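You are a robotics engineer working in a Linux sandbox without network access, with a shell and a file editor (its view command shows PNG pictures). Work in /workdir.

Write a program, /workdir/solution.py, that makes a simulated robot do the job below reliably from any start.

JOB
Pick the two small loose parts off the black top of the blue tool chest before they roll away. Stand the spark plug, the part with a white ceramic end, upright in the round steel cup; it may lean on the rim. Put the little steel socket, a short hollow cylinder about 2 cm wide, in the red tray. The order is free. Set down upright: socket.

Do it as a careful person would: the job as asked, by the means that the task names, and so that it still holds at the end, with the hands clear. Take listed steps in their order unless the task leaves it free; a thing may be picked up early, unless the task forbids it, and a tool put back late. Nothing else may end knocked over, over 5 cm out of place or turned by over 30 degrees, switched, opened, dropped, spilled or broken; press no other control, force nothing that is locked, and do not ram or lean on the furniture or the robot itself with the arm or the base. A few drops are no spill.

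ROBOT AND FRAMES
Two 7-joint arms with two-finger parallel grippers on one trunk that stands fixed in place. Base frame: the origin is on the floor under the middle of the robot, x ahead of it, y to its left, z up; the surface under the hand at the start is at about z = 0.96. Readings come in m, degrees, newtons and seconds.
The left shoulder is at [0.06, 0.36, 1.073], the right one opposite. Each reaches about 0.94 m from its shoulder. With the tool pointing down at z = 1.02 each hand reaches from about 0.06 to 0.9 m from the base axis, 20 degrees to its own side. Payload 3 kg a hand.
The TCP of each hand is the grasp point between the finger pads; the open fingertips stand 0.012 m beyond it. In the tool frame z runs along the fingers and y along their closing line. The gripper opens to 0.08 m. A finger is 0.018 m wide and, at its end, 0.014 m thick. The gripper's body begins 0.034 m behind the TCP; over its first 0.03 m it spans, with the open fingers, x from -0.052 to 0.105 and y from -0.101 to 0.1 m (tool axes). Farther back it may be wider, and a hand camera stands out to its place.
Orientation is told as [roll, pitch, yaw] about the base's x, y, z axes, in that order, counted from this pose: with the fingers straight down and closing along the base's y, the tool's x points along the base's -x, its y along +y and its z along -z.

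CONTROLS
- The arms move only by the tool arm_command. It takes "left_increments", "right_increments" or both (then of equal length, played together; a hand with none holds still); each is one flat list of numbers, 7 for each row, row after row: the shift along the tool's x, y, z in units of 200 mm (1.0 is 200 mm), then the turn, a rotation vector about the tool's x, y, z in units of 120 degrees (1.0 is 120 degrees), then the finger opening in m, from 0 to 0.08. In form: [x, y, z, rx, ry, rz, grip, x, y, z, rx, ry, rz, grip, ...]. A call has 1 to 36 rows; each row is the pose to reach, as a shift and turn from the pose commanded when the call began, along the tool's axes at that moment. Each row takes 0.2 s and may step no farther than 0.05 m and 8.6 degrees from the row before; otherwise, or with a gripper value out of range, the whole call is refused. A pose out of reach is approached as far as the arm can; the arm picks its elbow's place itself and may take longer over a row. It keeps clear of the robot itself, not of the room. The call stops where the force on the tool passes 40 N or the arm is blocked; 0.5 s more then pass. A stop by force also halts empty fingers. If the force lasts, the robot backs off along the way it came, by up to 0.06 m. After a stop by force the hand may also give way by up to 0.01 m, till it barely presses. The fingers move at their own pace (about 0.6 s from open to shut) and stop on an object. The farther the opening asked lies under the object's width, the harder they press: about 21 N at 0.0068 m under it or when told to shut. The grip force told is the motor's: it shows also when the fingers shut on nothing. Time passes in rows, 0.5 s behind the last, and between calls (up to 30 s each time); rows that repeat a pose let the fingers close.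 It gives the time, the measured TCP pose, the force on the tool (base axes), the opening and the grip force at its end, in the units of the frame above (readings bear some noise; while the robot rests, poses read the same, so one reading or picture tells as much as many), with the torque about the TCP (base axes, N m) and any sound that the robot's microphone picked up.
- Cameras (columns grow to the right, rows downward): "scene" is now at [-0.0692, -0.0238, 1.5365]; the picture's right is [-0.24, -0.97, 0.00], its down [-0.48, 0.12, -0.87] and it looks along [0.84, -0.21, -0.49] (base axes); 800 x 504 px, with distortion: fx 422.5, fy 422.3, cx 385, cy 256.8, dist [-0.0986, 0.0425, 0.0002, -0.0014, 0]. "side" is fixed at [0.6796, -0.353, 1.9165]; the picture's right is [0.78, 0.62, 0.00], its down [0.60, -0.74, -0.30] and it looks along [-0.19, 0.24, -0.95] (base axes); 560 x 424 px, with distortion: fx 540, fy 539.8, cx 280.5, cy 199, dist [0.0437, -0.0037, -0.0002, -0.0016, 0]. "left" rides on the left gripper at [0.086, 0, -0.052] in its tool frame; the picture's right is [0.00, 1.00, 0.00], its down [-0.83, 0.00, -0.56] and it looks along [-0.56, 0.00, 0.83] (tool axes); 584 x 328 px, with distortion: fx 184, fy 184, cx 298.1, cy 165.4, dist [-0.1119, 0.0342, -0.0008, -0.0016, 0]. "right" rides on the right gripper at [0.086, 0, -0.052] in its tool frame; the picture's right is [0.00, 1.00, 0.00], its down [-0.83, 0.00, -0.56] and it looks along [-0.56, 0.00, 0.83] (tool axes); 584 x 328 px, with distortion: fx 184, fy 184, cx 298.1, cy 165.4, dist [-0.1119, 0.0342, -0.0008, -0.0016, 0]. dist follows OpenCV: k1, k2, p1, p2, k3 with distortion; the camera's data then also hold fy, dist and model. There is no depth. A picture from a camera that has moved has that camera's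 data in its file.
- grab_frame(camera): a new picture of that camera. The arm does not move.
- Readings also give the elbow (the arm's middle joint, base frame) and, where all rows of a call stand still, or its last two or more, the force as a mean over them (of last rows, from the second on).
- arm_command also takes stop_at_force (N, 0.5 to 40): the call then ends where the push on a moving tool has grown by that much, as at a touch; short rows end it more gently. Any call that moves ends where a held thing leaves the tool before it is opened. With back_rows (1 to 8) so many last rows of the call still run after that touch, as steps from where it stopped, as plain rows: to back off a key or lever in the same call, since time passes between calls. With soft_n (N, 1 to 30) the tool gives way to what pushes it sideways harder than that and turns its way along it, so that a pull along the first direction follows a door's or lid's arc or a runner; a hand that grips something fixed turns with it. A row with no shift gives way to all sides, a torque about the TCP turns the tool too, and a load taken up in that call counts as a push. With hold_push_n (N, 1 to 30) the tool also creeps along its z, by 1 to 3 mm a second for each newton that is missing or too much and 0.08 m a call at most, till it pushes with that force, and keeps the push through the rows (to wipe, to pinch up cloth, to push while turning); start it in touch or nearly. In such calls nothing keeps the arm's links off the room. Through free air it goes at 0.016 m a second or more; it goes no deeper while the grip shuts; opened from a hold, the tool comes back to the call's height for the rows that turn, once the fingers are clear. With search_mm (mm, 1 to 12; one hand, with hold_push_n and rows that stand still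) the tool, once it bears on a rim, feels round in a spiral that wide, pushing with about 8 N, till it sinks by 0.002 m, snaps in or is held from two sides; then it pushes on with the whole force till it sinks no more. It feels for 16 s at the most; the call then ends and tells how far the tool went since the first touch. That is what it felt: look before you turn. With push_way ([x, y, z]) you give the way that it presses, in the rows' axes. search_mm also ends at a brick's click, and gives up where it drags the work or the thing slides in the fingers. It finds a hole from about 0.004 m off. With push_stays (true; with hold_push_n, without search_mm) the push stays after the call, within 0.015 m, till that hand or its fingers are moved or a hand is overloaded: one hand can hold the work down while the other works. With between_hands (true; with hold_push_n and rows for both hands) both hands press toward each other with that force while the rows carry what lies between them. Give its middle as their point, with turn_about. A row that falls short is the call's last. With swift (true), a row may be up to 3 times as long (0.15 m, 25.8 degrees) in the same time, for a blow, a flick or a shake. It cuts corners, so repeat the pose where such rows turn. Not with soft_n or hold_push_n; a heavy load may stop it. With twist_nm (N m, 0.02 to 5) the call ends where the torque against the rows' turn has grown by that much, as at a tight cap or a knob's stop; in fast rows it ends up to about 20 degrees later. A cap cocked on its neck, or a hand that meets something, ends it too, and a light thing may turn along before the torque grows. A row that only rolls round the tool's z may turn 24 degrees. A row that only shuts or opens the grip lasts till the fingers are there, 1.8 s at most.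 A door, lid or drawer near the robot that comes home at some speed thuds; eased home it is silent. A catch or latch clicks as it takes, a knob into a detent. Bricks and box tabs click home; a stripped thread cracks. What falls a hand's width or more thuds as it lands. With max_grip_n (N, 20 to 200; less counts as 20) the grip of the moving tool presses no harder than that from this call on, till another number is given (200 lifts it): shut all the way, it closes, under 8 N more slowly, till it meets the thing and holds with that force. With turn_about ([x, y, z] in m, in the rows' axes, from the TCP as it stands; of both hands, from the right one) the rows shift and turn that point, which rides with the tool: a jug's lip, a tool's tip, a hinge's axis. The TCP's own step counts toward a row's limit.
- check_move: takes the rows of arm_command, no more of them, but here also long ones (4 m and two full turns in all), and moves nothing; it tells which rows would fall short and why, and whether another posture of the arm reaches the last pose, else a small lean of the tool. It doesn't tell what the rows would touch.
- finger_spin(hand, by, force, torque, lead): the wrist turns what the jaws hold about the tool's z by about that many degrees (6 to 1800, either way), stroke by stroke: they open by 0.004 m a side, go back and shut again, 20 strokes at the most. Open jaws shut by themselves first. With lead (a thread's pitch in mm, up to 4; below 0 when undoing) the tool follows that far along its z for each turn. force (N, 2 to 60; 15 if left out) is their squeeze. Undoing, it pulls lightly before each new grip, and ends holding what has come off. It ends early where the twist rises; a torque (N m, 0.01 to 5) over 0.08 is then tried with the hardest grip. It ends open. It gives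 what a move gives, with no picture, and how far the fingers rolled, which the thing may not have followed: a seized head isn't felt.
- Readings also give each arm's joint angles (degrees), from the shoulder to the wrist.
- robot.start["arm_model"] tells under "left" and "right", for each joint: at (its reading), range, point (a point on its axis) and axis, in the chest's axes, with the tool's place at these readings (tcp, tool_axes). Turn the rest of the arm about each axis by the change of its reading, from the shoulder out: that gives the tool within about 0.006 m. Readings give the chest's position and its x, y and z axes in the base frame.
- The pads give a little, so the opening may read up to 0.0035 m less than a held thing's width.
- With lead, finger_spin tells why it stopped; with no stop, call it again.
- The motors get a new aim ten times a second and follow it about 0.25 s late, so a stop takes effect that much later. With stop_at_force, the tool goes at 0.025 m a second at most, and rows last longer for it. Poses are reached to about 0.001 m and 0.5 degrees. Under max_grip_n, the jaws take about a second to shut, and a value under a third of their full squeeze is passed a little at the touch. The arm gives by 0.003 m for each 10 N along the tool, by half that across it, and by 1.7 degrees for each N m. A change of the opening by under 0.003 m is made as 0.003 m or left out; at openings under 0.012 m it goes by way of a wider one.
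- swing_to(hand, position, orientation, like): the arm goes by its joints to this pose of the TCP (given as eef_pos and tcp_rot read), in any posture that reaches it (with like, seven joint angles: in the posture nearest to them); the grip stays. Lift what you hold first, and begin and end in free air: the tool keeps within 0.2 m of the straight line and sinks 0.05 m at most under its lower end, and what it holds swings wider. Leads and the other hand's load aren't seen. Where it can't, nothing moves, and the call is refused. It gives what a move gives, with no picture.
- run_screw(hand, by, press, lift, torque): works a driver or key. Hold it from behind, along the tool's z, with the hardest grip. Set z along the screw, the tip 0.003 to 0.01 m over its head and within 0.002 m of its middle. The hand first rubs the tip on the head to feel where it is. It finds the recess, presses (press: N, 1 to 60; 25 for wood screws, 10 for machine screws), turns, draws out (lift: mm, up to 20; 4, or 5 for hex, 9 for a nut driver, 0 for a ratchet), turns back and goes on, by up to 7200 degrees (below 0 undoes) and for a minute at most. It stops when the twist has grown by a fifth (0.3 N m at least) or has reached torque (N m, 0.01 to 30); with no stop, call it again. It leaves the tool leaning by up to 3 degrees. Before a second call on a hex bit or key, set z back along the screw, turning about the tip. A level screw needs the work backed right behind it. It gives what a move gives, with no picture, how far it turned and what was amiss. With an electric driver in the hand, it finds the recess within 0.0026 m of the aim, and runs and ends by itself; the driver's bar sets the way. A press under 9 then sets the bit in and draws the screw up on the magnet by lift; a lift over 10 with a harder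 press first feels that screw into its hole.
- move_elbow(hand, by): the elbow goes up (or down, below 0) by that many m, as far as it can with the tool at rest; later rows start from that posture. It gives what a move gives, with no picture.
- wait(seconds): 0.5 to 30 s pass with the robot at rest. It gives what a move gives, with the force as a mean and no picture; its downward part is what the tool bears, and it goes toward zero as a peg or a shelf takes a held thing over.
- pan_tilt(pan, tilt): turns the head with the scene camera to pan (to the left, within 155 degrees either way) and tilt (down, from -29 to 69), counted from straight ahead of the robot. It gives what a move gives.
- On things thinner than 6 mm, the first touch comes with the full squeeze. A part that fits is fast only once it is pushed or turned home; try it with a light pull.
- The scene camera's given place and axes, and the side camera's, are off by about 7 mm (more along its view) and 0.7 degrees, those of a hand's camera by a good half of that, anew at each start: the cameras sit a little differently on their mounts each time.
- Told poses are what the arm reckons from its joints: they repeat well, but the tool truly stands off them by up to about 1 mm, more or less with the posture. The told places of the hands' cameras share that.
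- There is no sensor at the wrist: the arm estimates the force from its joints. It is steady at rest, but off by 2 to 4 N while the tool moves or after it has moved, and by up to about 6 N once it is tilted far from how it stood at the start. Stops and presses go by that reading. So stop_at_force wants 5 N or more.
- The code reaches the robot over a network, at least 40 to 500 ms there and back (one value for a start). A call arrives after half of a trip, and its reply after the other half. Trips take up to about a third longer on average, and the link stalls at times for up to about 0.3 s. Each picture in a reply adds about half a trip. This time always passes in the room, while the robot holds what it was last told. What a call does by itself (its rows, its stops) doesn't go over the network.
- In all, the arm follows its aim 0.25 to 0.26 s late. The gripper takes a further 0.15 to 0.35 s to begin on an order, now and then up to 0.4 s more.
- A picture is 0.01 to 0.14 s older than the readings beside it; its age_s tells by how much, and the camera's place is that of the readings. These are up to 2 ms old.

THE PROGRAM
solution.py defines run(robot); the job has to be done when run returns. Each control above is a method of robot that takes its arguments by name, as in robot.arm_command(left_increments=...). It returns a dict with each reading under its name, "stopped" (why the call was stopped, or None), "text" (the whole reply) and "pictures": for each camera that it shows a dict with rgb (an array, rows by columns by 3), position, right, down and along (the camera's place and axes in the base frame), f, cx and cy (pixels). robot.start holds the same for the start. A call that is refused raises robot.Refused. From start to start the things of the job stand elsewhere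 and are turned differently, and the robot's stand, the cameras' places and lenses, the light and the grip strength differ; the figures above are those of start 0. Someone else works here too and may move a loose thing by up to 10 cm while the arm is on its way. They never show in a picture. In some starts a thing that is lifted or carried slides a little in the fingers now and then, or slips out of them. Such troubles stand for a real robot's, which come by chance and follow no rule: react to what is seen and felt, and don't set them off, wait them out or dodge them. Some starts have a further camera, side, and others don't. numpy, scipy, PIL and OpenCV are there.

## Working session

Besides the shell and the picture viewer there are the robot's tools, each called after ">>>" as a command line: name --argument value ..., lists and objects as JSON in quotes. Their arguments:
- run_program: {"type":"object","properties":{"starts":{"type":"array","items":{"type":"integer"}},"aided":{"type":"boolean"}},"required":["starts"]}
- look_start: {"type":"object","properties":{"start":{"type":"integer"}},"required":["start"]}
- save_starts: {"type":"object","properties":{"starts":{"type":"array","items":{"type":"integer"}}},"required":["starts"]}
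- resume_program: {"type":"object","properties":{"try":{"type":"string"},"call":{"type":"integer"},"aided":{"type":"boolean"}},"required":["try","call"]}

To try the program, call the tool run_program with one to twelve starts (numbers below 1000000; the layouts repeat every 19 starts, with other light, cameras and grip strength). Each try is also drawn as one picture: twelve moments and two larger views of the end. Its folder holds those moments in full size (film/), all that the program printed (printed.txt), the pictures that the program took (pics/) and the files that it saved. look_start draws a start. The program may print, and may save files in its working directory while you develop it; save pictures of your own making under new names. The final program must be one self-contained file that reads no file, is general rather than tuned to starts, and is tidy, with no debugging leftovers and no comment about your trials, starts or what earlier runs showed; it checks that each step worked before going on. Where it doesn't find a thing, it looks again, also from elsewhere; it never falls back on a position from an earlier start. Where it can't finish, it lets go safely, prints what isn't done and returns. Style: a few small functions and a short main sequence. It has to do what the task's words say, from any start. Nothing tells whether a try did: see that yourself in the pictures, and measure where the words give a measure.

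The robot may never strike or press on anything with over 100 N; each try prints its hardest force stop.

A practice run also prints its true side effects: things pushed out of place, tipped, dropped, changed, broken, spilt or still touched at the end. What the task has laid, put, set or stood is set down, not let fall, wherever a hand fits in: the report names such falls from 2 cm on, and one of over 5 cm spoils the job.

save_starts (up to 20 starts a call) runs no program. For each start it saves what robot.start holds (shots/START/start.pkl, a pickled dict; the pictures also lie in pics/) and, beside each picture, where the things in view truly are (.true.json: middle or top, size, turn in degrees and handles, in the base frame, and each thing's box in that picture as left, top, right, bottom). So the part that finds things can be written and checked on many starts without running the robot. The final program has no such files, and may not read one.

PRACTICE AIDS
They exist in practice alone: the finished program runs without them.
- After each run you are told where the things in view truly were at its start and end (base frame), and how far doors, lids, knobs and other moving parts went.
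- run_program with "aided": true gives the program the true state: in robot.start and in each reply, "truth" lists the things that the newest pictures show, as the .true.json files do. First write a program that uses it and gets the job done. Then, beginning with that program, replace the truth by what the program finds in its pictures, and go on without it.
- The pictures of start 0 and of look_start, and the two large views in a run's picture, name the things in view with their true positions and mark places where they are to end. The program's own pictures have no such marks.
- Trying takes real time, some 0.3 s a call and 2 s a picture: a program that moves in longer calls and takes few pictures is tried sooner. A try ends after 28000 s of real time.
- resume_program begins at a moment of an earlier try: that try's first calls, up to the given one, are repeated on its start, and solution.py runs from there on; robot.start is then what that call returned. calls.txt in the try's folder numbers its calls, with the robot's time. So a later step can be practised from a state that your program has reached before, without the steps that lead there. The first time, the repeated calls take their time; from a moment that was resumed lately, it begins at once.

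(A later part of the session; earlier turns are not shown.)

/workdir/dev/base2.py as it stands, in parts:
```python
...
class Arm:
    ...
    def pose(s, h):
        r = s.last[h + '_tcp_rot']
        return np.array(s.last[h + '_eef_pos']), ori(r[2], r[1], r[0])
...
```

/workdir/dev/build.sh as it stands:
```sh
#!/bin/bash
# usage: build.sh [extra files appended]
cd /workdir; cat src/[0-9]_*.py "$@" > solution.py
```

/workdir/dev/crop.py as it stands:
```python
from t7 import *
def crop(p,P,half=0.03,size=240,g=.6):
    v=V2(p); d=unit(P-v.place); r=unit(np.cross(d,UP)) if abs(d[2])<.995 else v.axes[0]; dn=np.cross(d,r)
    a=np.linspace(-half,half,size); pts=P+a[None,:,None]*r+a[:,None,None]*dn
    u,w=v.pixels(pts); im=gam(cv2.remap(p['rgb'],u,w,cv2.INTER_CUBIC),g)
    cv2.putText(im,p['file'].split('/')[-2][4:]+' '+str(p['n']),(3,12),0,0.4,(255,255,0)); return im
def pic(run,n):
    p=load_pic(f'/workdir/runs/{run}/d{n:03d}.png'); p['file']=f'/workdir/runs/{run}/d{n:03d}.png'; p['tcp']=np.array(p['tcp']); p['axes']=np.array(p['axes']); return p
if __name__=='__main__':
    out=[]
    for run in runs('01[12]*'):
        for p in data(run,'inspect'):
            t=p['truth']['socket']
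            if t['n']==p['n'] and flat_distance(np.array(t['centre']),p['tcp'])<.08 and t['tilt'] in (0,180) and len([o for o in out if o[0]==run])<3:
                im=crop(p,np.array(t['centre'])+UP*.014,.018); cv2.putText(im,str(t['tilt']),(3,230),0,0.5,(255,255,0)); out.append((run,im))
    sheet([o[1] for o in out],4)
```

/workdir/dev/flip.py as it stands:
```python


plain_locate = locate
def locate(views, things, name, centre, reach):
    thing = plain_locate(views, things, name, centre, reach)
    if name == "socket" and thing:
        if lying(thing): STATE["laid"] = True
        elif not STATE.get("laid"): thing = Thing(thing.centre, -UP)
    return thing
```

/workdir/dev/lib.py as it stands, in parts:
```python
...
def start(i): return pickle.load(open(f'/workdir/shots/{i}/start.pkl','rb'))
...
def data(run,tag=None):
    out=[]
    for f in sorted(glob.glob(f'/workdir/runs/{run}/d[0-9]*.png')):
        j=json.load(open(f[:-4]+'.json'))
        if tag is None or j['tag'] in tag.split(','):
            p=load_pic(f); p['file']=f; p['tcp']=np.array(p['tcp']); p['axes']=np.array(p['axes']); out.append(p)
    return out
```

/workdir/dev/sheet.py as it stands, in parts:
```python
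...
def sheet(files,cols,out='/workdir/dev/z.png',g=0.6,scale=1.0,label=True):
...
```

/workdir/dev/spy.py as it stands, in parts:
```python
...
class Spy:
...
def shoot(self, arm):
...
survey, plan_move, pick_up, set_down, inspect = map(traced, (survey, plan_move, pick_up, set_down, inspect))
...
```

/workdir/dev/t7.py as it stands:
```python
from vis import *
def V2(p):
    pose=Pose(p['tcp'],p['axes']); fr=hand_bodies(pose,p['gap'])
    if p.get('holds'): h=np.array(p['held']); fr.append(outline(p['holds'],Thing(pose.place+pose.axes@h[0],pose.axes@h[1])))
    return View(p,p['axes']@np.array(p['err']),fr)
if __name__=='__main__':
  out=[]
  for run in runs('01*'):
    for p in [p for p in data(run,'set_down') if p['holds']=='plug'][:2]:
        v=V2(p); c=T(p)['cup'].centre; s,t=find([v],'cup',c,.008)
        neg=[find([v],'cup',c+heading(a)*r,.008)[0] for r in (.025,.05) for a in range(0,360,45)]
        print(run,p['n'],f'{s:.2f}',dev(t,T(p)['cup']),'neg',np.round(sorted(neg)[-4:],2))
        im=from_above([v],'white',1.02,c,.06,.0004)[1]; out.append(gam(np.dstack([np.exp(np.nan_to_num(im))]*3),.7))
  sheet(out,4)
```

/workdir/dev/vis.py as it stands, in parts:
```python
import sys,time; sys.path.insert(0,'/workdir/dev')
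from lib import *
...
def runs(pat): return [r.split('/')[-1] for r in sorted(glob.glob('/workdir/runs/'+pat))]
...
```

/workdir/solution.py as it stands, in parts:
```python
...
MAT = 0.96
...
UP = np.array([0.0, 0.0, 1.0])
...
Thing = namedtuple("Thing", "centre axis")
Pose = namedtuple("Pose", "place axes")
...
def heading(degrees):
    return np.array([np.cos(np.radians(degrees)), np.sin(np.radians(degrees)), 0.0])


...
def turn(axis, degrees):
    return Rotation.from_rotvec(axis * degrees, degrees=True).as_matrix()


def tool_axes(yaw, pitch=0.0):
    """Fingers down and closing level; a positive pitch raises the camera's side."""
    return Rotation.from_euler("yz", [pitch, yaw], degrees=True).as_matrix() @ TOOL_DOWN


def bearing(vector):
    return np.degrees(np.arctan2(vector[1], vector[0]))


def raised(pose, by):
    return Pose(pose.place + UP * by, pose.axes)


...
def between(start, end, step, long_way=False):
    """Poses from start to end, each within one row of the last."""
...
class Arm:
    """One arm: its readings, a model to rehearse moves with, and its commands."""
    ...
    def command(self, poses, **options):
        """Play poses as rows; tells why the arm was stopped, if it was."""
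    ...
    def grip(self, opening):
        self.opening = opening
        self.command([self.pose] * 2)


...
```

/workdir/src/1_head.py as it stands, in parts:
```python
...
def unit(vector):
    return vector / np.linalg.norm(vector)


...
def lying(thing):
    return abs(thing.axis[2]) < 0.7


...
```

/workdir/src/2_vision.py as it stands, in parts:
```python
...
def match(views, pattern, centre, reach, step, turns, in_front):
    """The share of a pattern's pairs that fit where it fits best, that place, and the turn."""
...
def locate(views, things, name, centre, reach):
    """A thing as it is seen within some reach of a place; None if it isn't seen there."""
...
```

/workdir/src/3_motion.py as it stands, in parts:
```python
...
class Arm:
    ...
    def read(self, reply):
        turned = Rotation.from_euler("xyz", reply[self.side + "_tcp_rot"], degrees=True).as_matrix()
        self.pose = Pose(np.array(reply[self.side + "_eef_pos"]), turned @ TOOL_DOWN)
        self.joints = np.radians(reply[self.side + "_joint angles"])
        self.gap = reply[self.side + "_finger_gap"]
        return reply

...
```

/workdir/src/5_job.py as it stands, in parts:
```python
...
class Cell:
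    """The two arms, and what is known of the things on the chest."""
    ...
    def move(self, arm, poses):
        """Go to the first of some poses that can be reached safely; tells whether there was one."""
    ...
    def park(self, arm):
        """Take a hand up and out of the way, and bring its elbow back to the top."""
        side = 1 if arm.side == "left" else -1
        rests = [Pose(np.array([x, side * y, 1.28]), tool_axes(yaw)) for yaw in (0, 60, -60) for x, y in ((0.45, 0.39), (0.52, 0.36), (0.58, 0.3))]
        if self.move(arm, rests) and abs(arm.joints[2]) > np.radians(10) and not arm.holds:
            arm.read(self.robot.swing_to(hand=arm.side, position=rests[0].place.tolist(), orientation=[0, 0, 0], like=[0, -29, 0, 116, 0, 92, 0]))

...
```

```bash
cd /workdir; cut -c1-175 runs/014_start39/log.txt | head -32; echo; cut -c1-175 runs/014_start37/log.txt | head -26
```

```text
17 35.3 survey socket [0.639, 0.03, 0.974] [-0.0, -0.0, -1.0] true [0.639, 0.03, 0.974] tilt 0; plug [0.668, -0.351, 0.969] [1.0, 0.0, 0.0] true [0.669, -0.35, 0.969] tilt 90;
17 35.3 plan_move socket left at [0.639, 0.03, 0.981] yaw 0 tilt 25 to [0.662, 0.048, 0.96] [0.7, 0.7, 0.0] cpu 2.3
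23 50.2 pick_up  cpu 2.5
24 51.7 set_down RAISED Setback('the socket is not in the fingers')
40 85.7 survey socket [0.64, 0.06, 0.969] [0.4, -0.9, -0.0] true [0.642, 0.06, 0.968] tilt 90; plug [0.668, -0.351, 0.969] [1.0, 0.0, 0.0] true [0.669, -0.35, 0.969] tilt 90; 
40 85.7 plan_move socket left at [0.643, 0.054, 0.977] yaw -69 tilt 35 to [0.512, -0.009, 0.964] [0.0, 0.0, 1.0] cpu 0.2
46 98.4 pick_up  cpu 0.3
47 99.9 set_down RAISED Setback('the socket is not in the fingers')
64 135.2 survey socket [0.58, 0.033, 0.969] [0.1, -1.0, -0.0] true [0.58, 0.033, 0.968] tilt 90; plug [0.668, -0.351, 0.969] [1.0, 0.0, 0.0] true [0.669, -0.35, 0.969] tilt 90
64 135.2 plan_move socket left at [0.581, 0.026, 0.977] yaw -84 tilt 35 to [0.512, -0.01, 0.964] [0.0, 0.0, 1.0] cpu 0.5
71 153.8 pick_up  cpu 0.6
  73 held socket off mm [-3.0, 2.0, 1.0] tilt 158 want 20 gap 0.0205
73 159.8 set_down RAISED Setback('the tray is not where it was')
  77 held socket off mm [-3.0, 2.0, 1.0] tilt 123 want 55 gap 0.0205
  79 held socket off mm [-4.0, 2.0, 1.0] tilt 123 want 55 gap 0.0205
  81 held socket off mm [-3.0, 2.0, 0.0] tilt 123 want 55 gap 0.0205
  91 held socket off mm [-4.0, 1.0, 1.0] tilt 123 want 55 gap 0.0205
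  93 held socket off mm [-4.0, 1.0, 0.0] tilt 123 want 55 gap 0.0205
  95 held socket off mm [-4.0, 2.0, 0.0] tilt 123 want 55 gap 0.0205
  105 held socket off mm [-3.0, 2.0, 1.0] tilt 123 want 55 gap 0.0205
  107 held socket off mm [-2.0, 2.0, 0.0] tilt 123 want 55 gap 0.0205
  109 held socket off mm [-3.0, 2.0, 0.0] tilt 123 want 55 gap 0.0205
117 246.2 survey socket [0.582, 0.035, 0.969] [0.1, -1.0, -0.0] true [0.454, 0.393, 1.27] tilt 123; plug [0.668, -0.352, 0.969] [1.0, 0.0, 0.0] true [0.669, -0.35, 0.969] tilt
  121 held socket off mm [-4.0, 2.0, 1.0] tilt 123 want 55 gap 0.0205
  123 held socket off mm [-3.0, 2.0, 1.0] tilt 123 want 55 gap 0.0205
  125 held socket off mm [-3.0, 2.0, 1.0] tilt 123 want 55 gap 0.0205
  135 held socket off mm [-4.0, 2.0, 1.0] tilt 124 want 55 gap 0.0205
  137 held socket off mm [-4.0, 2.0, 1.0] tilt 124 want 55 gap 0.0205
  139 held socket off mm [-3.0, 2.0, 0.0] tilt 123 want 55 gap 0.0205
  149 held socket off mm [-3.0, 2.0, 1.0] tilt 123 want 55 gap 0.0205
  151 held socket off mm [-3.0, 2.0, 1.0] tilt 123 want 55 gap 0.0205
  153 held socket off mm [-3.0, 2.0, 1.0] tilt 123 want 55 gap 0.0205

16 31.7 survey socket [0.56, 0.176, 0.974] [-0.0, -0.0, -1.0] true [0.56, 0.178, 0.974] tilt 0; plug [0.668, -0.301, 0.969] [1.0, 0.0, 0.0] true [0.669, -0.3, 0.969] tilt 90; 
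16 31.7 plan_move socket right at [0.56, 0.176, 0.981] yaw 30 tilt 25 to [0.544, 0.138, 0.96] [1.0, 0.0, 0.0] cpu 2.5
22 47.4 pick_up  cpu 2.6
27 64.0 set_down  cpu 0.1
30 76.6 inspect socket [0.54, 0.141, 0.969] [1.0, -0.0, 0.0] true [0.54, 0.142, 0.968] tilt 90; cpu 0.1
30 76.6 plan_move socket left at [0.547, 0.141, 0.977] yaw -0 tilt 45 to [0.72, 0.146, 0.964] [0.0, 0.0, 1.0] cpu 0.3
36 86.5 pick_up  cpu 0.4
37 88.3 set_down RAISED Setback('the socket is not in the fingers')
53 120.7 survey socket [0.54, 0.11, 0.969] [0.3, -0.9, -0.0] true [0.542, 0.111, 0.968] tilt 90; plug [0.668, -0.301, 0.969] [1.0, 0.0, 0.0] true [0.669, -0.3, 0.969] tilt 90;
53 120.7 plan_move socket left at [0.543, 0.103, 0.977] yaw -70 tilt 45 to [0.719, 0.146, 0.964] [0.0, 0.0, 1.0] cpu 0.3
59 133.1 pick_up  cpu 0.5
60 135.1 set_down RAISED Setback('the socket is not in the fingers')
76 166.9 survey socket [0.47, 0.208, 0.969] [0.2, -1.0, -0.0] true [0.471, 0.21, 0.968] tilt 90; plug [0.668, -0.301, 0.969] [1.0, 0.0, 0.0] true [0.669, -0.3, 0.969] tilt 90;
76 166.9 plan_move RAISED Setback('there is no safe way to take the socket')
76 166.9 pick_up RAISED Setback('there is no safe way to take the socket')
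93 207.1 survey socket [0.47, 0.208, 0.969] [0.2, -1.0, -0.0] true [0.471, 0.21, 0.968] tilt 90; plug [0.668, -0.301, 0.969] [1.0, 0.0, 0.0] true [0.669, -0.3, 0.969] tilt 90;
93 207.1 plan_move RAISED Setback('there is no safe way to take the socket')
93 207.1 pick_up RAISED Setback('there is no safe way to take the socket')
109 245.9 survey socket [0.471, 0.208, 0.969] [0.2, -1.0, -0.0] true [0.471, 0.21, 0.968] tilt 90; plug [0.668, -0.301, 0.969] [1.0, 0.0, 0.0] true [0.669, -0.3, 0.969] tilt 9
109 245.9 plan_move RAISED Setback('there is no safe way to take the socket')
109 245.9 pick_up RAISED Setback('there is no safe way to take the socket')
125 284.5 survey socket [0.47, 0.208, 0.969] [0.2, -1.0, -0.0] true [0.471, 0.21, 0.968] tilt 90; plug [0.668, -0.301, 0.969] [1.0, 0.0, 0.0] true [0.669, -0.3, 0.969] tilt 90
125 284.5 plan_move RAISED Setback('there is no safe way to take the socket')
125 284.5 pick_up RAISED Setback('there is no safe way to take the socket')
143 324.9 survey socket [0.47, 0.208, 0.969] [0.2, -1.0, -0.0] true [0.471, 0.21, 0.968] tilt 90; plug [0.668, -0.301, 0.969] [1.0, 0.0, 0.0] true [0.669, -0.3, 0.969] tilt 90
143 324.9 plan_move RAISED Setback('there is no safe way to take the socket')
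```

View /workdir/runs/014_start39/film.png

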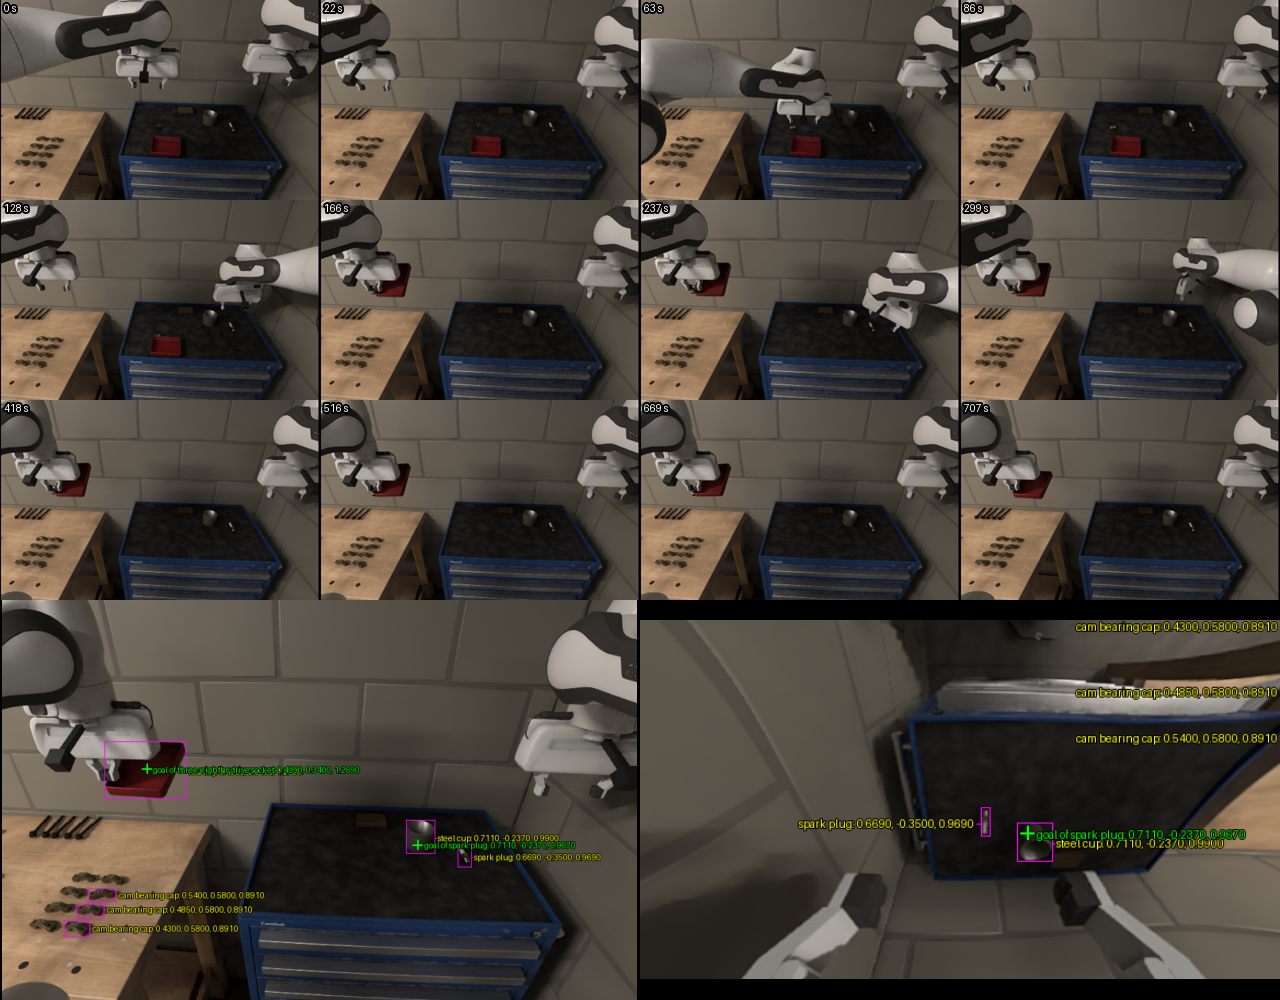

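```bash
cd /workdir; python - <<'EOF'
import glob,re
for r in sorted(glob.glob('runs/01[2-4]_*')):
    L=open(r+'/spy.txt').read().split('\n'); out=[]
    for i,l in enumerate(L):
        m=re.match(r'(\d+) ([\d.]+) arm_command (\w+) 2 (\[.*?\]) (\[.*?\]) (\[.*?\]) (\[.*?\]) ([\d.]+)',l)
        if m and float(m[8])<.0215 and 'grab' in L[i-2] and eval(m[4])[2]<.99:
            n=re.match(r'(\d+) ([\d.]+) arm_command (\w+) (\d+) (\[.*?\]) (\[.*?\]) (\[.*?\]) (\[.*?\]) ([\d.]+) ?(.*)',L[i+1])
            out.append(f"{m[1]}:p{eval(m[5])[1]:.0f} g{float(m[8])*1e3:.1f}>{float(n[9])*1e3:.1f}"+(f" LOST({n[10][11:16]} of {n[4]} z{eval(n[5])[2]-.96:.3f})" if 'left the tool' in n[10] else ''))
    print(r[5:],' | '.join(out))
EOF
grep -n -B2 -A2 "stopped in" runs/014_start38/spy.txt | grep -B2 -A2 -v "as was asked" | cut -c1-250 | head -20; cut -c1-170 runs/014_start38/log.txt
```

```text
012_start27 23:p-25 g17.3>17.3 | 37:p45 g18.1>0.0 LOST(row 3 of 17 z0.087) | 60:p45 g15.9>15.7 | 92:p30 g9.2>9.2
012_start28 40:p-25 g18.4>18.4 | 54:p45 g18.1>0.0 LOST(row 5 of 28 z0.091) | 77:p40 g18.1>18.1 | 126:p30 g9.5>9.5
013_start22 23:p0 g19.4>19.4 | 37:p30 g9.4>9.4
013_start3 23:p0 g19.4>19.4 | 37:p30 g9.2>9.2
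013_start31 22:p0 g16.8>16.8 | 36:p0 g9.2>9.2 | 49:p30 g9.2>9.2
013_start32 23:p0 g18.9>18.9 | 39:p0 g17.0>17.0
013_start33 23:p-0 g18.6>18.6 | 37:p30 g9.5>9.5
013_start34 42:p0 g18.6>18.6 | 56:p30 g9.6>9.6
013_start5 22:p-0 g18.0>18.0 | 37:p-0 g9.6>9.6 | 50:p35 g9.6>9.6
013_start8 23:p-0 g19.5>19.5 | 37:p30 g9.2>9.2
014_start32 29:p-25 g18.9>18.9 | 42:p45 g18.3>18.3 | 56:p-25 g18.5>18.5 | 69:p35 g18.7>18.7 | 85:p-0 g17.0>17.0 | 98:p45 g9.7>9.7
014_start35 38:p-25 g17.1>17.1 | 51:p45 g17.9>17.9 | 86:p-25 g18.2>18.2 | 99:p35 g18.2>18.2 | 113:p0 g9.2>9.2 | 126:p30 g9.2>9.2
014_start36 22:p-25 g19.4>19.4 | 35:p45 g17.5>17.5 | 51:p-25 g18.1>18.1 | 64:p35 g18.6>18.6 | 79:p-0 g9.2>9.2 | 92:p40 g9.5>9.5
014_start37 22:p-25 g16.9>16.9 | 36:p45 g18.0>0.0 LOST(row 4 of 19 z0.090) | 59:p45 g18.5>0.0 LOST(row 6 of 26 z0.090)
014_start38 68:p45 g18.3>18.3 | 82:p30 g9.4>9.4
014_start39 23:p-25 g16.9>0.0 LOST(row 5 of 29 z0.090) | 46:p35 g18.5>0.0 LOST(row 4 of 23 z0.089)
41-41 92.1 arm_command right 4 [0.4094, -0.2077, 1.0061] [0.1, -24.9, -75.1] [1.4, -0.7, 1.0] [-17.7, -30.6, 50.3, 150.8, -1.5, 55.4, 103.3] 0.044  
42-42 grab_frame right
43:43 95.0 arm_command right 9 [0.4091, -0.2073, 0.9833] [0.1, -24.8, -75.1] [0.3, -1.0, 2.9] [-19.3, -28.1, 52.7, 152.3, -2.7, 51.8, 105.6] 0.044 stopped in row 9 (right hand): the force on the tool changed by as much as was asked; the  
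44:44 96.3 arm_command right 1 [0.409, -0.2066, 0.9828] [-0.2, -25.3, -74.5] [-1.2, 0.0, 1.9] [-19.5, -27.9, 53.1, 152.1, -3.2, 52.0, 105.6] 0.044 stopped in row 1 (right hand): the force on the tool changed by as much as was asked; the  
45:45 97.4 arm_command right 2 [0.4012, -0.2091, 0.9833] [-2.0, -24.8, -74.3] [-3.8, 0.7, 4.2] [-18.4, -28.4, 52.1, 152.3, -2.0, 54.0, 104.6] 0.026 stopped in row 1 (right hand): the force on the tool passed its limit at 47 N (the reading 
46-46 101.7 arm_command right 18 [0.4556, -0.1945, 1.0513] [1.0, 45.1, -89.4] [-1.2, -1.9, -1.4] [-0.7, -20.9, 8.3, 148.9, 57.7, 60.6, 62.9] 0.0  
47-47 106.5 arm_command right 21 [0.452, -0.39, 1.2796] [-0.1, 0.5, 0.3] [0.0, -1.5, 0.6] [-1.1, -27.7, -2.3, 115.6, -1.2, 92.6, -3.5] 0.0  
--
69-69 151.5 arm_command right 24 [0.5982, 0.1193, 1.0632] [0.4, -34.7, 0.1] [0.4, -1.0, 0.3] [29.4, 21.4, 17.8, 99.4, -46.3, 43.0, 74.5] 0.0183  
70-70 grab_frame right
71:71 158.0 arm_command right 28 [0.6007, 0.1194, 0.9887] [-0.2, -35.2, -0.1] [0.4, 0.6, 1.8] [30.3, 27.3, 16.0, 100.9, -54.8, 38.4, 83.3] 0.0183 stopped in row 28 (right hand): the force on the tool changed by as much as was asked; the 
72-72 159.4 arm_command right 2 [0.6007, 0.1193, 0.9887] [-0.2, -35.2, -0.1] [0.6, 0.4, 1.3] [30.3, 27.3, 16.0, 100.9, -54.8, 38.4, 83.3] 0.0284  
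73-73 161.0 arm_command right 5 [0.6002, 0.1185, 1.0624] [-0.2, -35.1, 0.4] [-0.5, 1.3, 0.1] [28.7, 21.7, 18.6, 99.2, -47.6, 43.4, 75.1] 0.0284  
--
83-83 183.4 arm_command right 20 [0.7421, -0.221, 1.1093] [0.6, -55.1, -15.3] [-1.6, 0.0, 0.8] [11.6, 10.5, -0.7, 112.3, -77.1, 21.1, 92.0] 0.0094  
84-84 grab_frame right
85:85 190.1 arm_command right 29 [0.7435, -0.2213, 1.0332] [-0.2, -55.1, -14.7] [-0.3, 0.0, 0.9] [13.0, 17.1, -2.5, 111.7, -92.5, 20.3, 108.4] 0.0094 stopped in row 29 (right hand): the force on the tool changed by as much as was asked; the 
86-86 191.3 arm_command right 2 [0.7435, -0.2212, 1.0332] [-0.2, -55.1, -14.7] [-0.2, 0.2, 1.1] [13.0, 17.1, -2.5, 111.7, -92.4, 20.3, 108.4] 0.0224  
87-87 193.1 arm_command right 6 [0.744, -0.2208, 1.108] [-0.3, -54.9, -15.1] [0.6, 0.8, 1.1] [11.8, 10.9, -0.6, 111.9, -76.5, 22.1, 91.5] 0.0224  
17 32.6 survey socket [0.409, -0.207, 0.974] [-0.0, -0.0, -1.0] true [0.408, -0.209, 0.974] tilt 0; plug [0.619, -0.348, 0.969] [1.0, 0.0, 0.0] true [0.619, -0.35, 0.969]
17 32.6 plan_move socket left at [0.409, -0.207, 0.981] yaw -105 tilt 30 to [0.456, -0.188, 0.96] [1.0, 0.0, 0.0] cpu 2.5
21 44.4 pick_up RAISED Setback('the socket is not where it was')
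38 79.5 survey socket [0.409, -0.207, 0.974] [-0.0, -0.0, -1.0] true [0.408, -0.209, 0.974] tilt 0; plug [0.619, -0.348, 0.969] [1.0, 0.0, 0.0] true [0.619, -0.35, 0.969]
38 79.5 plan_move socket right at [0.409, -0.207, 0.981] yaw -75 tilt 25 to [0.456, -0.188, 0.96] [0.0, 1.0, 0.0] cpu 4.9
45 97.4 pick_up  cpu 5.0
46 101.7 set_down RAISED Setback('the socket is not in the fingers')
62 133.8 survey socket [0.44, -0.216, 0.969] [0.4, 0.9, 0.0] true [0.44, -0.218, 0.969] tilt 90; plug [0.619, -0.348, 0.969] [1.0, 0.0, 0.0] true [0.619, -0.35, 0.969] ti
62 133.8 plan_move socket right at [0.443, -0.21, 0.977] yaw 68 tilt 45 to [0.606, 0.119, 0.964] [0.0, 0.0, 1.0] cpu 0.2
68 145.9 pick_up  cpu 0.3
  70 held socket off mm [0.0, -0.0, 1.0] tilt 10 want 10 gap 0.0183
73 161.0 set_down  cpu 0.3
  hole 0.86 tilt 0
76 168.8 inspect socket [0.605, 0.12, 0.978] [0.0, 0.0, 1.0] true [0.604, 0.119, 0.978] tilt 0; cpu 0.2
76 168.8 plan_move plug right at [0.646, -0.347, 0.977] yaw 1 tilt 30 to [0.749, -0.222, 0.964] [0.0, 0.0, 1.0] cpu 0.2
82 178.6 pick_up  cpu 0.3
  84 held plug off mm [-0.0, -1.0, -0.0] tilt 5 want 5 gap 0.0094
87 193.1 set_down  cpu 0.2
91 206.1 inspect plug [0.744, -0.221, 1.005] [0.0, 0.0, 1.0] true [0.745, -0.223, 1.005] tilt 0; cpu 0.2
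  hole 0.92 tilt 0
94 214.5 inspect socket [0.606, 0.119, 0.978] [0.0, 0.0, 1.0] true [0.604, 0.119, 0.978] tilt 0; cpu 0.2
```

```bash
cd /workdir; cat > dev/probe.py <<'EOF'
import numpy as np
from scipy.spatial.transform import Rotation
def run(robot):
    s=robot.start; side=min(("left","right"),key=lambda h:s[h+"_eef_pos"][2])
    def axes(r): return Rotation.from_euler("xyz",r[side+"_tcp_rot"],degrees=True).as_matrix()@np.diag([-1.,1,-1])
    r=s
    for k in range(7):
        g=robot.grab_frame(camera=side)
        t=[t for t in g["truth"] if "socket" in t["name"]]
        if t: print(k,round(r[side+"_eef_pos"][2]-.96,3),np.round((np.array(t[0]["centre"])-r[side+"_eef_pos"])@axes(r)*1e3).tolist(),t[0]["tilt"],r[side+"_finger_gap"],r[side+"_grip_force"])
        up=axes(r).T@[0,0,1]/.2
        r=robot.arm_command(**{side+"_increments":[v for d in (.005,.01,.015) for v in [*(up*d),0,0,0,0.0]]})
        if r["stopped"]: print(r["stopped"][:60])
EOF
cp dev/probe.py solution.py
```

```text
(no output)
```

>>> resume_program --try "014_start37" --call 36 --aided true

```text
start 37: the program ran to its end; ended at 96 s after 14 calls; force stops 0; side effects: socket tipped; picture: runs/015_start37/film.png
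truly, at the start (base frame, m): spark plug middle [0.669, -0.3, 0.969], turned 90.0 degrees; steel cup middle [0.739, -0.191, 0.99], turned -122.0 degrees; three-eighths drive socket middle [0.56, 0.178, 0.974], turned -45.0 degrees; red tray middle [0.718, 0.145, 0.971], turned 110.0 degrees
truly, at the end (base frame, m): spark plug middle [0.669, -0.3, 0.969], turned 90.0 degrees; steel cup middle [0.739, -0.191, 0.99], turned -122.0 degrees; three-eighths drive socket middle [0.54, 0.144, 0.968], turned 112.0 degrees; red tray middle [0.718, 0.145, 0.971], turned 110.0 degrees; top tool chest drawer middle [0.569, -0.1, 0.872], slid to 0.0 (shut 0.0, open 0.375); sanding block middle [0.808, -0.07, 0.971], turned 90.0 degrees; second tool chest drawer middle [0.569, -0.1, 0.779], slid to 0.0 (shut 0.0, open 0.375)
truly, parts that move: top tool chest drawer slides from 0 (shut) to 375 (open) mm: 0 at the start, 0 to 0 on the way, 0 at the end; second tool chest drawer slides from 0 (shut) to 375 (open) mm: 0 at the start, 0 to 0 on the way, 0 at the end; third tool chest drawer slides from 0 (shut) to 375 (open) mm: 0 at the start, 0 to 0 on the way, 0 at the end
0 0.017 [-2.0, 0.0, 11.0] 90 0.018 37.8
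stopped in row 3 (left hand): the held thing left the tool; 
1 0.032 [-12.0, 2.0, 22.0] 90 0.0 29.8
2 0.047 [-23.0, 2.0, 32.0] 90 0.0 29.4
3 0.062 [-34.0, 2.0, 43.0] 90 0.0 29.6
4 0.077 [-44.0, 2.0, 53.0] 90 0.0 29.3
5 0.092 [-55.0, 2.0, 64.0] 90 0.0 30.0
6 0.107 [-65.0, 2.0, 75.0] 90 0.0 29.3
```

```bash
cd /workdir; cat > dev/probe2.py <<'EOF'

def run(robot):
    side = min(("left", "right"), key=lambda h: robot.start[h + "_eef_pos"][2])
    arm = Arm.__new__(Arm); arm.robot, arm.side, arm.opening, arm.holds = robot, side, 0.044, None; arm.read(robot.start)
    def truth():
        t = [t for t in robot.grab_frame(camera=side)["truth"] if "socket" in t["name"]][0]
        return Thing(np.array(t["centre"]), turn(heading(t["yaw"]), t["tilt"]) @ UP), t["tilt"]
    out = []
    for pitch, shift, clear in TRIALS:
        s, tilt = truth()
        if abs(tilt - 90) > 5: break
        way = s.axis * np.sign(s.axis @ -arm.pose.axes[:, 0]); axes = tool_axes(bearing(way), pitch)
        g = Pose(np.r_[(s.centre + way * shift)[:2], MAT + clear + 0.012 * abs(axes[2, 2]) + 0.009 * abs(axes[2, 0])], axes)
        arm.opening = 0.044
        arm.command(between(arm.pose, raised(g, 0.03), 0.02) + between(raised(g, 0.03), g, 0.005) + [g])
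        arm.grip(0.0); gap = arm.gap
        r = arm.command(between(arm.pose, raised(g, 0.03), 0.03) + [raised(g, 0.03)] * 3)
        s2, tilt = truth()
        out.append(f"p{pitch} s{shift*1e3:.0f} g{gap*1e3:.1f}>{arm.gap*1e3:.1f} " + ("LOST" if arm.gap < 0.005 else str(np.round((s2.centre - arm.pose.place) @ arm.pose.axes * 1e3).astype(int)[[0, 2]]) + f"t{tilt}"))
        if arm.gap > 0.005: arm.command(between(arm.pose, g, 0.006) + [g])
        arm.grip(0.044); arm.command(between(arm.pose, raised(g, 0.03), 0.02))
    print("\n".join(out))
TRIALS = [(0, 0, .002), (45, .007, .002), (30, .005, .002), (45, .004, .001)] * 3
EOF
cat src/[1-3]_*.py dev/probe2.py > solution.py; grep -c . solution.py; sed -n '31,33p' runs/014_start37/spy.txt | cut -c1-120;  sed -n '30,32p' runs/014_start36/spy.txt | cut -c1-120
```

```text
400
31 80.9 arm_command left 15 [0.5449, 0.1408, 1.0513] [0.1, 45.0, -0.6] [-0.5, -1.7, -1.3] [9.9, 27.1, 11.0, 84.5, 10.4, 
32 grab_frame left
33 82.5 arm_command left 4 [0.5459, 0.1419, 1.0022] [0.1, 45.2, -0.1] [1.2, -2.7, 0.4] [10.0, 29.5, 10.6, 88.1, 9.9, 105
30 81.9 arm_command right 22 [0.503, -0.0552, 1.0517] [-0.1, 45.0, 94.1] [2.7, -1.4, 0.3] [22.8, 19.1, 27.2, 99.9, -37.8
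31 grab_frame right
32 83.6 arm_command right 4 [0.5033, -0.053, 1.0018] [-0.1, 45.1, 94.1] [2.6, -1.9, -0.5] [23.2, 22.6, 26.5, 102.3, -38.
```

>>> resume_program --try "014_start37" --call 33 --aided true

```text
start 37: the program ran to its end; ended at 212 s after 93 calls; force stops 0; side effects: socket tipped; picture: runs/016_start37/film.png
truly, at the start (base frame, m): spark plug middle [0.669, -0.3, 0.969], turned 90.0 degrees; steel cup middle [0.739, -0.191, 0.99], turned -122.0 degrees; three-eighths drive socket middle [0.56, 0.178, 0.974], turned -45.0 degrees; red tray middle [0.718, 0.145, 0.971], turned 110.0 degrees
truly, at the end (base frame, m): spark plug middle [0.669, -0.3, 0.969], turned 90.0 degrees; steel cup middle [0.739, -0.191, 0.99], turned -122.0 degrees; three-eighths drive socket middle [0.556, 0.005, 0.969], turned 110.0 degrees; red tray middle [0.718, 0.145, 0.971], turned 110.0 degrees; top tool chest drawer middle [0.569, -0.1, 0.872], slid to 0.0 (shut 0.0, open 0.375); second tool chest drawer middle [0.569, -0.1, 0.779], slid to 0.0 (shut 0.0, open 0.375); sanding block middle [0.808, -0.07, 0.971], turned 90.0 degrees; third tool chest drawer middle [0.569, -0.1, 0.685], slid to 0.0 (shut 0.0, open 0.375); fourth tool chest drawer middle [0.569, -0.1, 0.592], slid to 0.0 (shut 0.0, open 0.375)
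truly, parts that move: top tool chest drawer slides from 0 (shut) to 375 (open) mm: 0 at the start, 0 to 0 on the way, 0 at the end; second tool chest drawer slides from 0 (shut) to 375 (open) mm: 0 at the start, 0 to 0 on the way, 0 at the end; third tool chest drawer slides from 0 (shut) to 375 (open) mm: 0 at the start, 0 to 0 on the way, 0 at the end; fourth tool chest drawer slides from 0 (shut) to 375 (open) mm: 0 at the start, 0 to 0 on the way, 0 at the end
p0 s0 g18.0>18.0 [1 6]t90
p45 s7 g18.0>18.0 [-1 10]t90
p30 s5 g18.3>18.3 [ 0 10]t90
p45 s4 g18.3>18.3 [-1  9]t90
p0 s0 g18.3>0.0 LOST
p45 s7 g17.8>0.0 LOST
p30 s5 g18.3>18.3 [0 9]t90
p45 s4 g18.3>18.3 [-1  8]t90
p0 s0 g18.0>18.0 [1 5]t90
p45 s7 g18.7>18.7 [ 0 11]t94
p30 s5 g18.5>0.0 LOST
p45 s4 g18.3>18.3 [-2  7]t90
```

>>> resume_program --try "014_start36" --call 32 --aided true

```text
start 36: the program ran to its end; ended at 217 s after 96 calls; force stops 0; side effects: socket tipped; picture: runs/017_start36/film.png
truly, at the start (base frame, m): spark plug middle [0.669, -0.3, 0.969], turned 90.0 degrees; steel cup middle [0.748, -0.193, 0.99], turned -136.0 degrees; three-eighths drive socket middle [0.513, -0.064, 0.974], turned -152.0 degrees; red tray middle [0.698, 0.116, 0.971], turned 140.0 degrees; sanding block middle [0.808, -0.07, 0.971], turned 90.0 degrees; top tool chest drawer middle [0.569, -0.1, 0.872], slid to 0.0 (shut 0.0, open 0.375)
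truly, at the end (base frame, m): spark plug middle [0.669, -0.3, 0.969], turned 90.0 degrees; steel cup middle [0.748, -0.193, 0.99], turned -136.0 degrees; three-eighths drive socket middle [0.497, -0.061, 0.969], turned -175.0 degrees; red tray middle [0.698, 0.116, 0.971], turned 140.0 degrees; top tool chest drawer middle [0.569, -0.1, 0.872], slid to 0.0 (shut 0.0, open 0.375); second tool chest drawer middle [0.569, -0.1, 0.779], slid to 0.0 (shut 0.0, open 0.375); sanding block middle [0.808, -0.07, 0.971], turned 90.0 degrees; third tool chest drawer middle [0.569, -0.1, 0.685], slid to 0.0 (shut 0.0, open 0.375); fourth tool chest drawer middle [0.569, -0.1, 0.592], slid to 0.0 (shut 0.0, open 0.375)
truly, parts that move: top tool chest drawer slides from 0 (shut) to 375 (open) mm: 0 at the start, 0 to 0 on the way, 0 at the end; second tool chest drawer slides from 0 (shut) to 375 (open) mm: 0 at the start, 0 to 0 on the way, 0 at the end; third tool chest drawer slides from 0 (shut) to 375 (open) mm: 0 at the start, 0 to 0 on the way, 0 at the end; fourth tool chest drawer slides from 0 (shut) to 375 (open) mm: 0 at the start, 0 to 0 on the way, 0 at the end
p0 s0 g18.1>18.1 [-1  4]t90
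p45 s7 g18.1>18.1 [-1 11]t90
p30 s5 g18.1>18.1 [ 0 11]t90
p45 s4 g18.1>18.1 [-2  8]t89
p0 s0 g17.8>17.8 [0 6]t90
p45 s7 g18.1>18.1 [-1 10]t90
p30 s5 g18.1>18.1 [ 0 11]t90
p45 s4 g18.1>18.1 [-3  7]t90
p0 s0 g18.1>18.1 [0 5]t90
p45 s7 g15.9>15.9 [ 1 10]t86
p30 s5 g18.1>18.1 [ 0 10]t91
p45 s4 g18.1>18.1 [-2  8]t90
```

```bash
cd /workdir
cat > dev/probe3.py <<'EOF'

def run(robot):
    """resumed just after a lay-down: look at both ends from several poses"""
    robot = Spy(robot)
    robot.start = {**pickle.load(open("/workdir/shots/0/start.pkl", "rb")), **robot.start} if "arm_model" not in robot.start else robot.start
    cell = Cell(robot)
    cell.things = {k: Thing(np.array(v[0]), np.array(v[1])) for k, v in BELIEF.items()}
    s = cell.things["socket"]
    for arm in cell.arms:
        arm.opening = 0.08
    for end in (1, -1):
        yaw = bearing(-s.axis * end)
        for pitch, back, height in ((0, 0.0, 0.04), (0, 0.03, 0.06), (-20, -0.03, 0.04), (-20, 0.0, 0.04), (-20, 0.02, 0.075)):
            pose = Pose(np.r_[(s.centre - heading(yaw) * back)[:2], MAT + height], tool_axes(yaw, pitch))
            for arm in sorted(cell.arms, key=lambda a: a.pose.place[2]):
                if cell.move(arm, [pose]):
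                    cell.shoot(arm); break
                cell.park(arm)
EOF
python - <<'EOF'
import sys; sys.path.insert(0,'/workdir/dev')
from crop import *
out=[]
for run in runs('01[24]*'):
    k=0
    for p in data(run,'tour,pick_up,inspect'):
        t=p['truth'].get('socket')
        if not t or t['n']!=p['n'] or abs(t['tilt']-90)>3 or p['holds']: continue
        c=np.array(t['centre']); v=V2(p); d=v.place-c
        th=locate([v],T(p),'socket',c,.01)
        if not th or not lying(th): continue
        f=abs(unit(d)@th.axis)
        if f>.5 and np.linalg.norm(d)<.3 and k<3:
            im=crop(p,c,.022,200,.5); cv2.putText(im,f'd{np.linalg.norm(d):.2f} f{f:.2f}',(3,195),0,0.4,(255,255,0)); out.append(im); k+=1
print(len(out)); sheet(out[:18],6)
EOF
```

```text
3
```

View /workdir/dev/z.png

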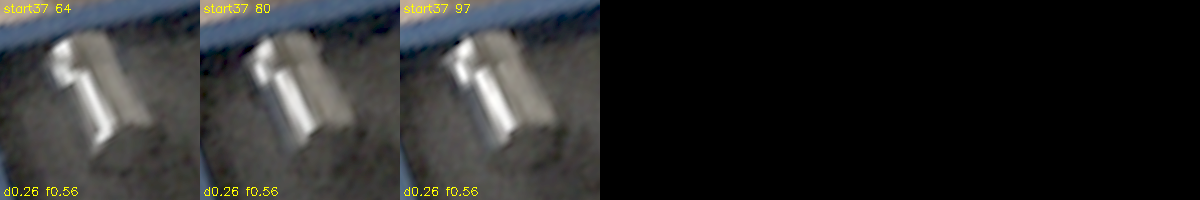

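```bash
cd /workdir; cat > dev/probe3.py <<'EOF'

def plain_run(robot):
    cell = Cell(robot)
    survey(cell)
    set_down(cell, *pick_up(cell, "socket"))
    inspect(cell, "socket")
    s = cell.things["socket"]
    for arm in cell.arms:
        arm.opening = 0.08
    ends = ((0, 0.0, 0.04), (-20, -0.035, 0.035), (-20, 0.0, 0.04))
    for side, ways in ((0, ends), (90, ((0, -0.06, 0.03), (0, -0.02, 0.035))), (180, ends), (270, ((0, -0.06, 0.03), (0, -0.02, 0.035)))):
        yaw = bearing(s.axis) + side
        for pitch, back, height in ways:
            pose = Pose(np.r_[(s.centre - heading(yaw) * back)[:2], MAT + height], tool_axes(yaw, pitch))
            for arm in sorted(cell.arms, key=lambda a: a.pose.place[2]):
                if cell.move(arm, [pose]):
                    cell.shoot(arm); break
                cell.park(arm)
EOF
dev/build.sh dev/spy.py dev/flip.py dev/probe3.py
```

```text
(no output)
```

>>> run_program --starts '[27,32,36,40]' --aided true

```text
start 27: the program ran to its end; ended at 130 s after 53 calls; force stops 0; side effects: socket tipped; picture: runs/018_start27/film.png
truly, at the start (base frame, m): spark plug middle [0.619, -0.3, 0.969], turned 90.0 degrees; steel cup middle [0.434, -0.15, 0.99], turned 51.0 degrees; three-eighths drive socket middle [0.519, -0.117, 0.974], turned -108.0 degrees; red tray middle [0.694, 0.05, 0.971], turned -172.0 degrees; sanding block middle [0.758, -0.07, 0.971], turned 90.0 degrees
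truly, at the end (base frame, m): spark plug middle [0.619, -0.3, 0.969], turned 90.0 degrees; steel cup middle [0.434, -0.15, 0.99], turned 51.0 degrees; three-eighths drive socket middle [0.568, -0.103, 0.968], turned 86.0 degrees; red tray middle [0.694, 0.05, 0.971], turned -172.0 degrees; top tool chest drawer middle [0.519, -0.1, 0.872], slid to 0.0 (shut 0.0, open 0.375); sanding block middle [0.758, -0.07, 0.971], turned 90.0 degrees; second tool chest drawer middle [0.519, -0.1, 0.779], slid to 0.0 (shut 0.0, open 0.375); third tool chest drawer middle [0.519, -0.1, 0.685], slid to 0.0 (shut 0.0, open 0.375); fourth tool chest drawer middle [0.519, -0.1, 0.592], slid to 0.0 (shut 0.0, open 0.375)
truly, parts that move: top tool chest drawer slides from 0 (shut) to 375 (open) mm: 0 at the start, 0 to 0 on the way, 0 at the end; second tool chest drawer slides from 0 (shut) to 375 (open) mm: 0 at the start, 0 to 0 on the way, 0 at the end; third tool chest drawer slides from 0 (shut) to 375 (open) mm: 0 at the start, 0 to 0 on the way, 0 at the end; fourth tool chest drawer slides from 0 (shut) to 375 (open) mm: 0 at the start, 0 to 0 on the way, 0 at the end

start 32: the program ran to its end; ended at 122 s after 53 calls; force stops 0; side effects: socket tipped; picture: runs/018_start32/film.png
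truly, at the start (base frame, m): spark plug middle [0.619, -0.35, 0.969], turned 90.0 degrees; steel cup middle [0.633, -0.221, 0.99], turned -92.0 degrees; three-eighths drive socket middle [0.486, 0.086, 0.974], turned 104.0 degrees; red tray middle [0.542, -0.094, 0.971], turned 178.0 degrees; sanding block middle [0.758, -0.12, 0.971], turned 90.0 degrees; top tool chest drawer middle [0.519, -0.15, 0.872], slid to 0.0 (shut 0.0, open 0.375)
truly, at the end (base frame, m): spark plug middle [0.619, -0.35, 0.969], turned 90.0 degrees; steel cup middle [0.633, -0.221, 0.99], turned -92.0 degrees; three-eighths drive socket middle [0.49, 0.085, 0.968], turned -88.0 degrees; red tray middle [0.542, -0.094, 0.971], turned 178.0 degrees; top tool chest drawer middle [0.519, -0.15, 0.872], slid to 0.0 (shut 0.0, open 0.375); second tool chest drawer middle [0.519, -0.15, 0.779], slid to 0.0 (shut 0.0, open 0.375); sanding block middle [0.758, -0.12, 0.971], turned 90.0 degrees; third tool chest drawer middle [0.519, -0.15, 0.685], slid to 0.0 (shut 0.0, open 0.375)
truly, parts that move: top tool chest drawer slides from 0 (shut) to 375 (open) mm: 0 at the start, 0 to 0 on the way, 0 at the end; second tool chest drawer slides from 0 (shut) to 375 (open) mm: 0 at the start, 0 to 0 on the way, 0 at the end; third tool chest drawer slides from 0 (shut) to 375 (open) mm: 0 at the start, 0 to 0 on the way, 0 at the end; fourth tool chest drawer slides from 0 (shut) to 375 (open) mm: 0 at the start, 0 to 0 on the way, 0 at the end

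start 36: the program ran to its end; ended at 116 s after 50 calls; force stops 0; side effects: socket tipped; picture: runs/018_start36/film.png
truly, at the start (base frame, m): spark plug middle [0.669, -0.3, 0.969], turned 90.0 degrees; steel cup middle [0.748, -0.193, 0.99], turned -136.0 degrees; three-eighths drive socket middle [0.513, -0.064, 0.974], turned -152.0 degrees; red tray middle [0.698, 0.116, 0.971], turned 140.0 degrees; sanding block middle [0.808, -0.07, 0.971], turned 90.0 degrees; top tool chest drawer middle [0.569, -0.1, 0.872], slid to 0.0 (shut 0.0, open 0.375)
truly, at the end (base frame, m): spark plug middle [0.669, -0.3, 0.969], turned 90.0 degrees; steel cup middle [0.748, -0.193, 0.99], turned -136.0 degrees; three-eighths drive socket middle [0.508, -0.064, 0.968], turned -178.0 degrees; red tray middle [0.698, 0.116, 0.971], turned 140.0 degrees; top tool chest drawer middle [0.569, -0.1, 0.872], slid to 0.0 (shut 0.0, open 0.375); second tool chest drawer middle [0.569, -0.1, 0.779], slid to 0.0 (shut 0.0, open 0.375); sanding block middle [0.808, -0.07, 0.971], turned 90.0 degrees; third tool chest drawer middle [0.569, -0.1, 0.685], slid to 0.0 (shut 0.0, open 0.375); fourth tool chest drawer middle [0.569, -0.1, 0.592], slid to 0.0 (shut 0.0, open 0.375)
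truly, parts that move: top tool chest drawer slides from 0 (shut) to 375 (open) mm: 0 at the start, 0 to 0 on the way, 0 at the end; second tool chest drawer slides from 0 (shut) to 375 (open) mm: 0 at the start, 0 to 0 on the way, 0 at the end; third tool chest drawer slides from 0 (shut) to 375 (open) mm: 0 at the start, 0 to 0 on the way, 0 at the end; fourth tool chest drawer slides from 0 (shut) to 375 (open) mm: 0 at the start, 0 to 0 on the way, 0 at the end

start 40: the program ran to its end; ended at 47 s after 21 calls; force stops 0; side effects: none; picture: runs/018_start40/film.png
truly, at the start (base frame, m): spark plug middle [0.669, -0.3, 0.969], turned 90.0 degrees; steel cup middle [0.696, -0.161, 0.99], turned 164.0 degrees; three-eighths drive socket middle [0.815, -0.164, 0.974], turned 168.0 degrees; red tray middle [0.566, 0.127, 0.971], turned -5.0 degrees
truly, at the end (base frame, m): spark plug middle [0.669, -0.3, 0.969], turned 90.0 degrees; steel cup middle [0.696, -0.161, 0.99], turned 164.0 degrees; three-eighths drive socket middle [0.815, -0.164, 0.974], turned 168.0 degrees; red tray middle [0.566, 0.127, 0.971], turned -5.0 degrees; sanding block middle [0.808, -0.07, 0.971], turned 90.0 degrees; top tool chest drawer middle [0.569, -0.1, 0.872], slid to 0.0 (shut 0.0, open 0.375); second tool chest drawer middle [0.569, -0.1, 0.779], slid to 0.0 (shut 0.0, open 0.375); third tool chest drawer middle [0.569, -0.1, 0.685], slid to 0.0 (shut 0.0, open 0.375)
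truly, parts that move: top tool chest drawer slides from 0 (shut) to 375 (open) mm: 0 at the start, 0 to 0 on the way, 0 at the end; second tool chest drawer slides from 0 (shut) to 375 (open) mm: 0 at the start, 0 to 0 on the way, 0 at the end; third tool chest drawer slides from 0 (shut) to 375 (open) mm: 0 at the start, 0 to 0 on the way, 0 at the end
CRASH ~^^^^^^^^^^^^^^^^
  File "solution.py", line 925, in g
    r = f(*a, **k)
  File "solution.py", line 789, in pick_up
    seen = look_at(cell, arm, name)
  File "solution.py", line 737, in look_at
    raise Setback(f"the {name} is not where it was")
<run_path>.Setback: the socket is not where it was
```

```bash
cd /workdir/dev; python - <<'EOF'
from crop import *
out=[]
for run in runs('018*')[:3]:
    row=[]
    for p in data(run,'other'):
        c=np.array(p['truth']['socket']['centre']); ax=np.array(p['belief']['socket'][1]); v=V2(p); d=unit(v.place-c)
        im=crop(p,c,.021,160,.5); cv2.putText(im,('top' if d@ax>.3 else 'foot' if d@ax<-.3 else 'top>' if np.cross(-d,UP)@ax>0 else '<top')+f' {np.linalg.norm(v.place-c):.2f}',(3,155),0,0.45,(255,255,0)); row.append(im)
    out+=row+[np.zeros_like(row[0])]*(10-len(row))
sheet(out,10)
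EOF
```

```text
(no output)
```

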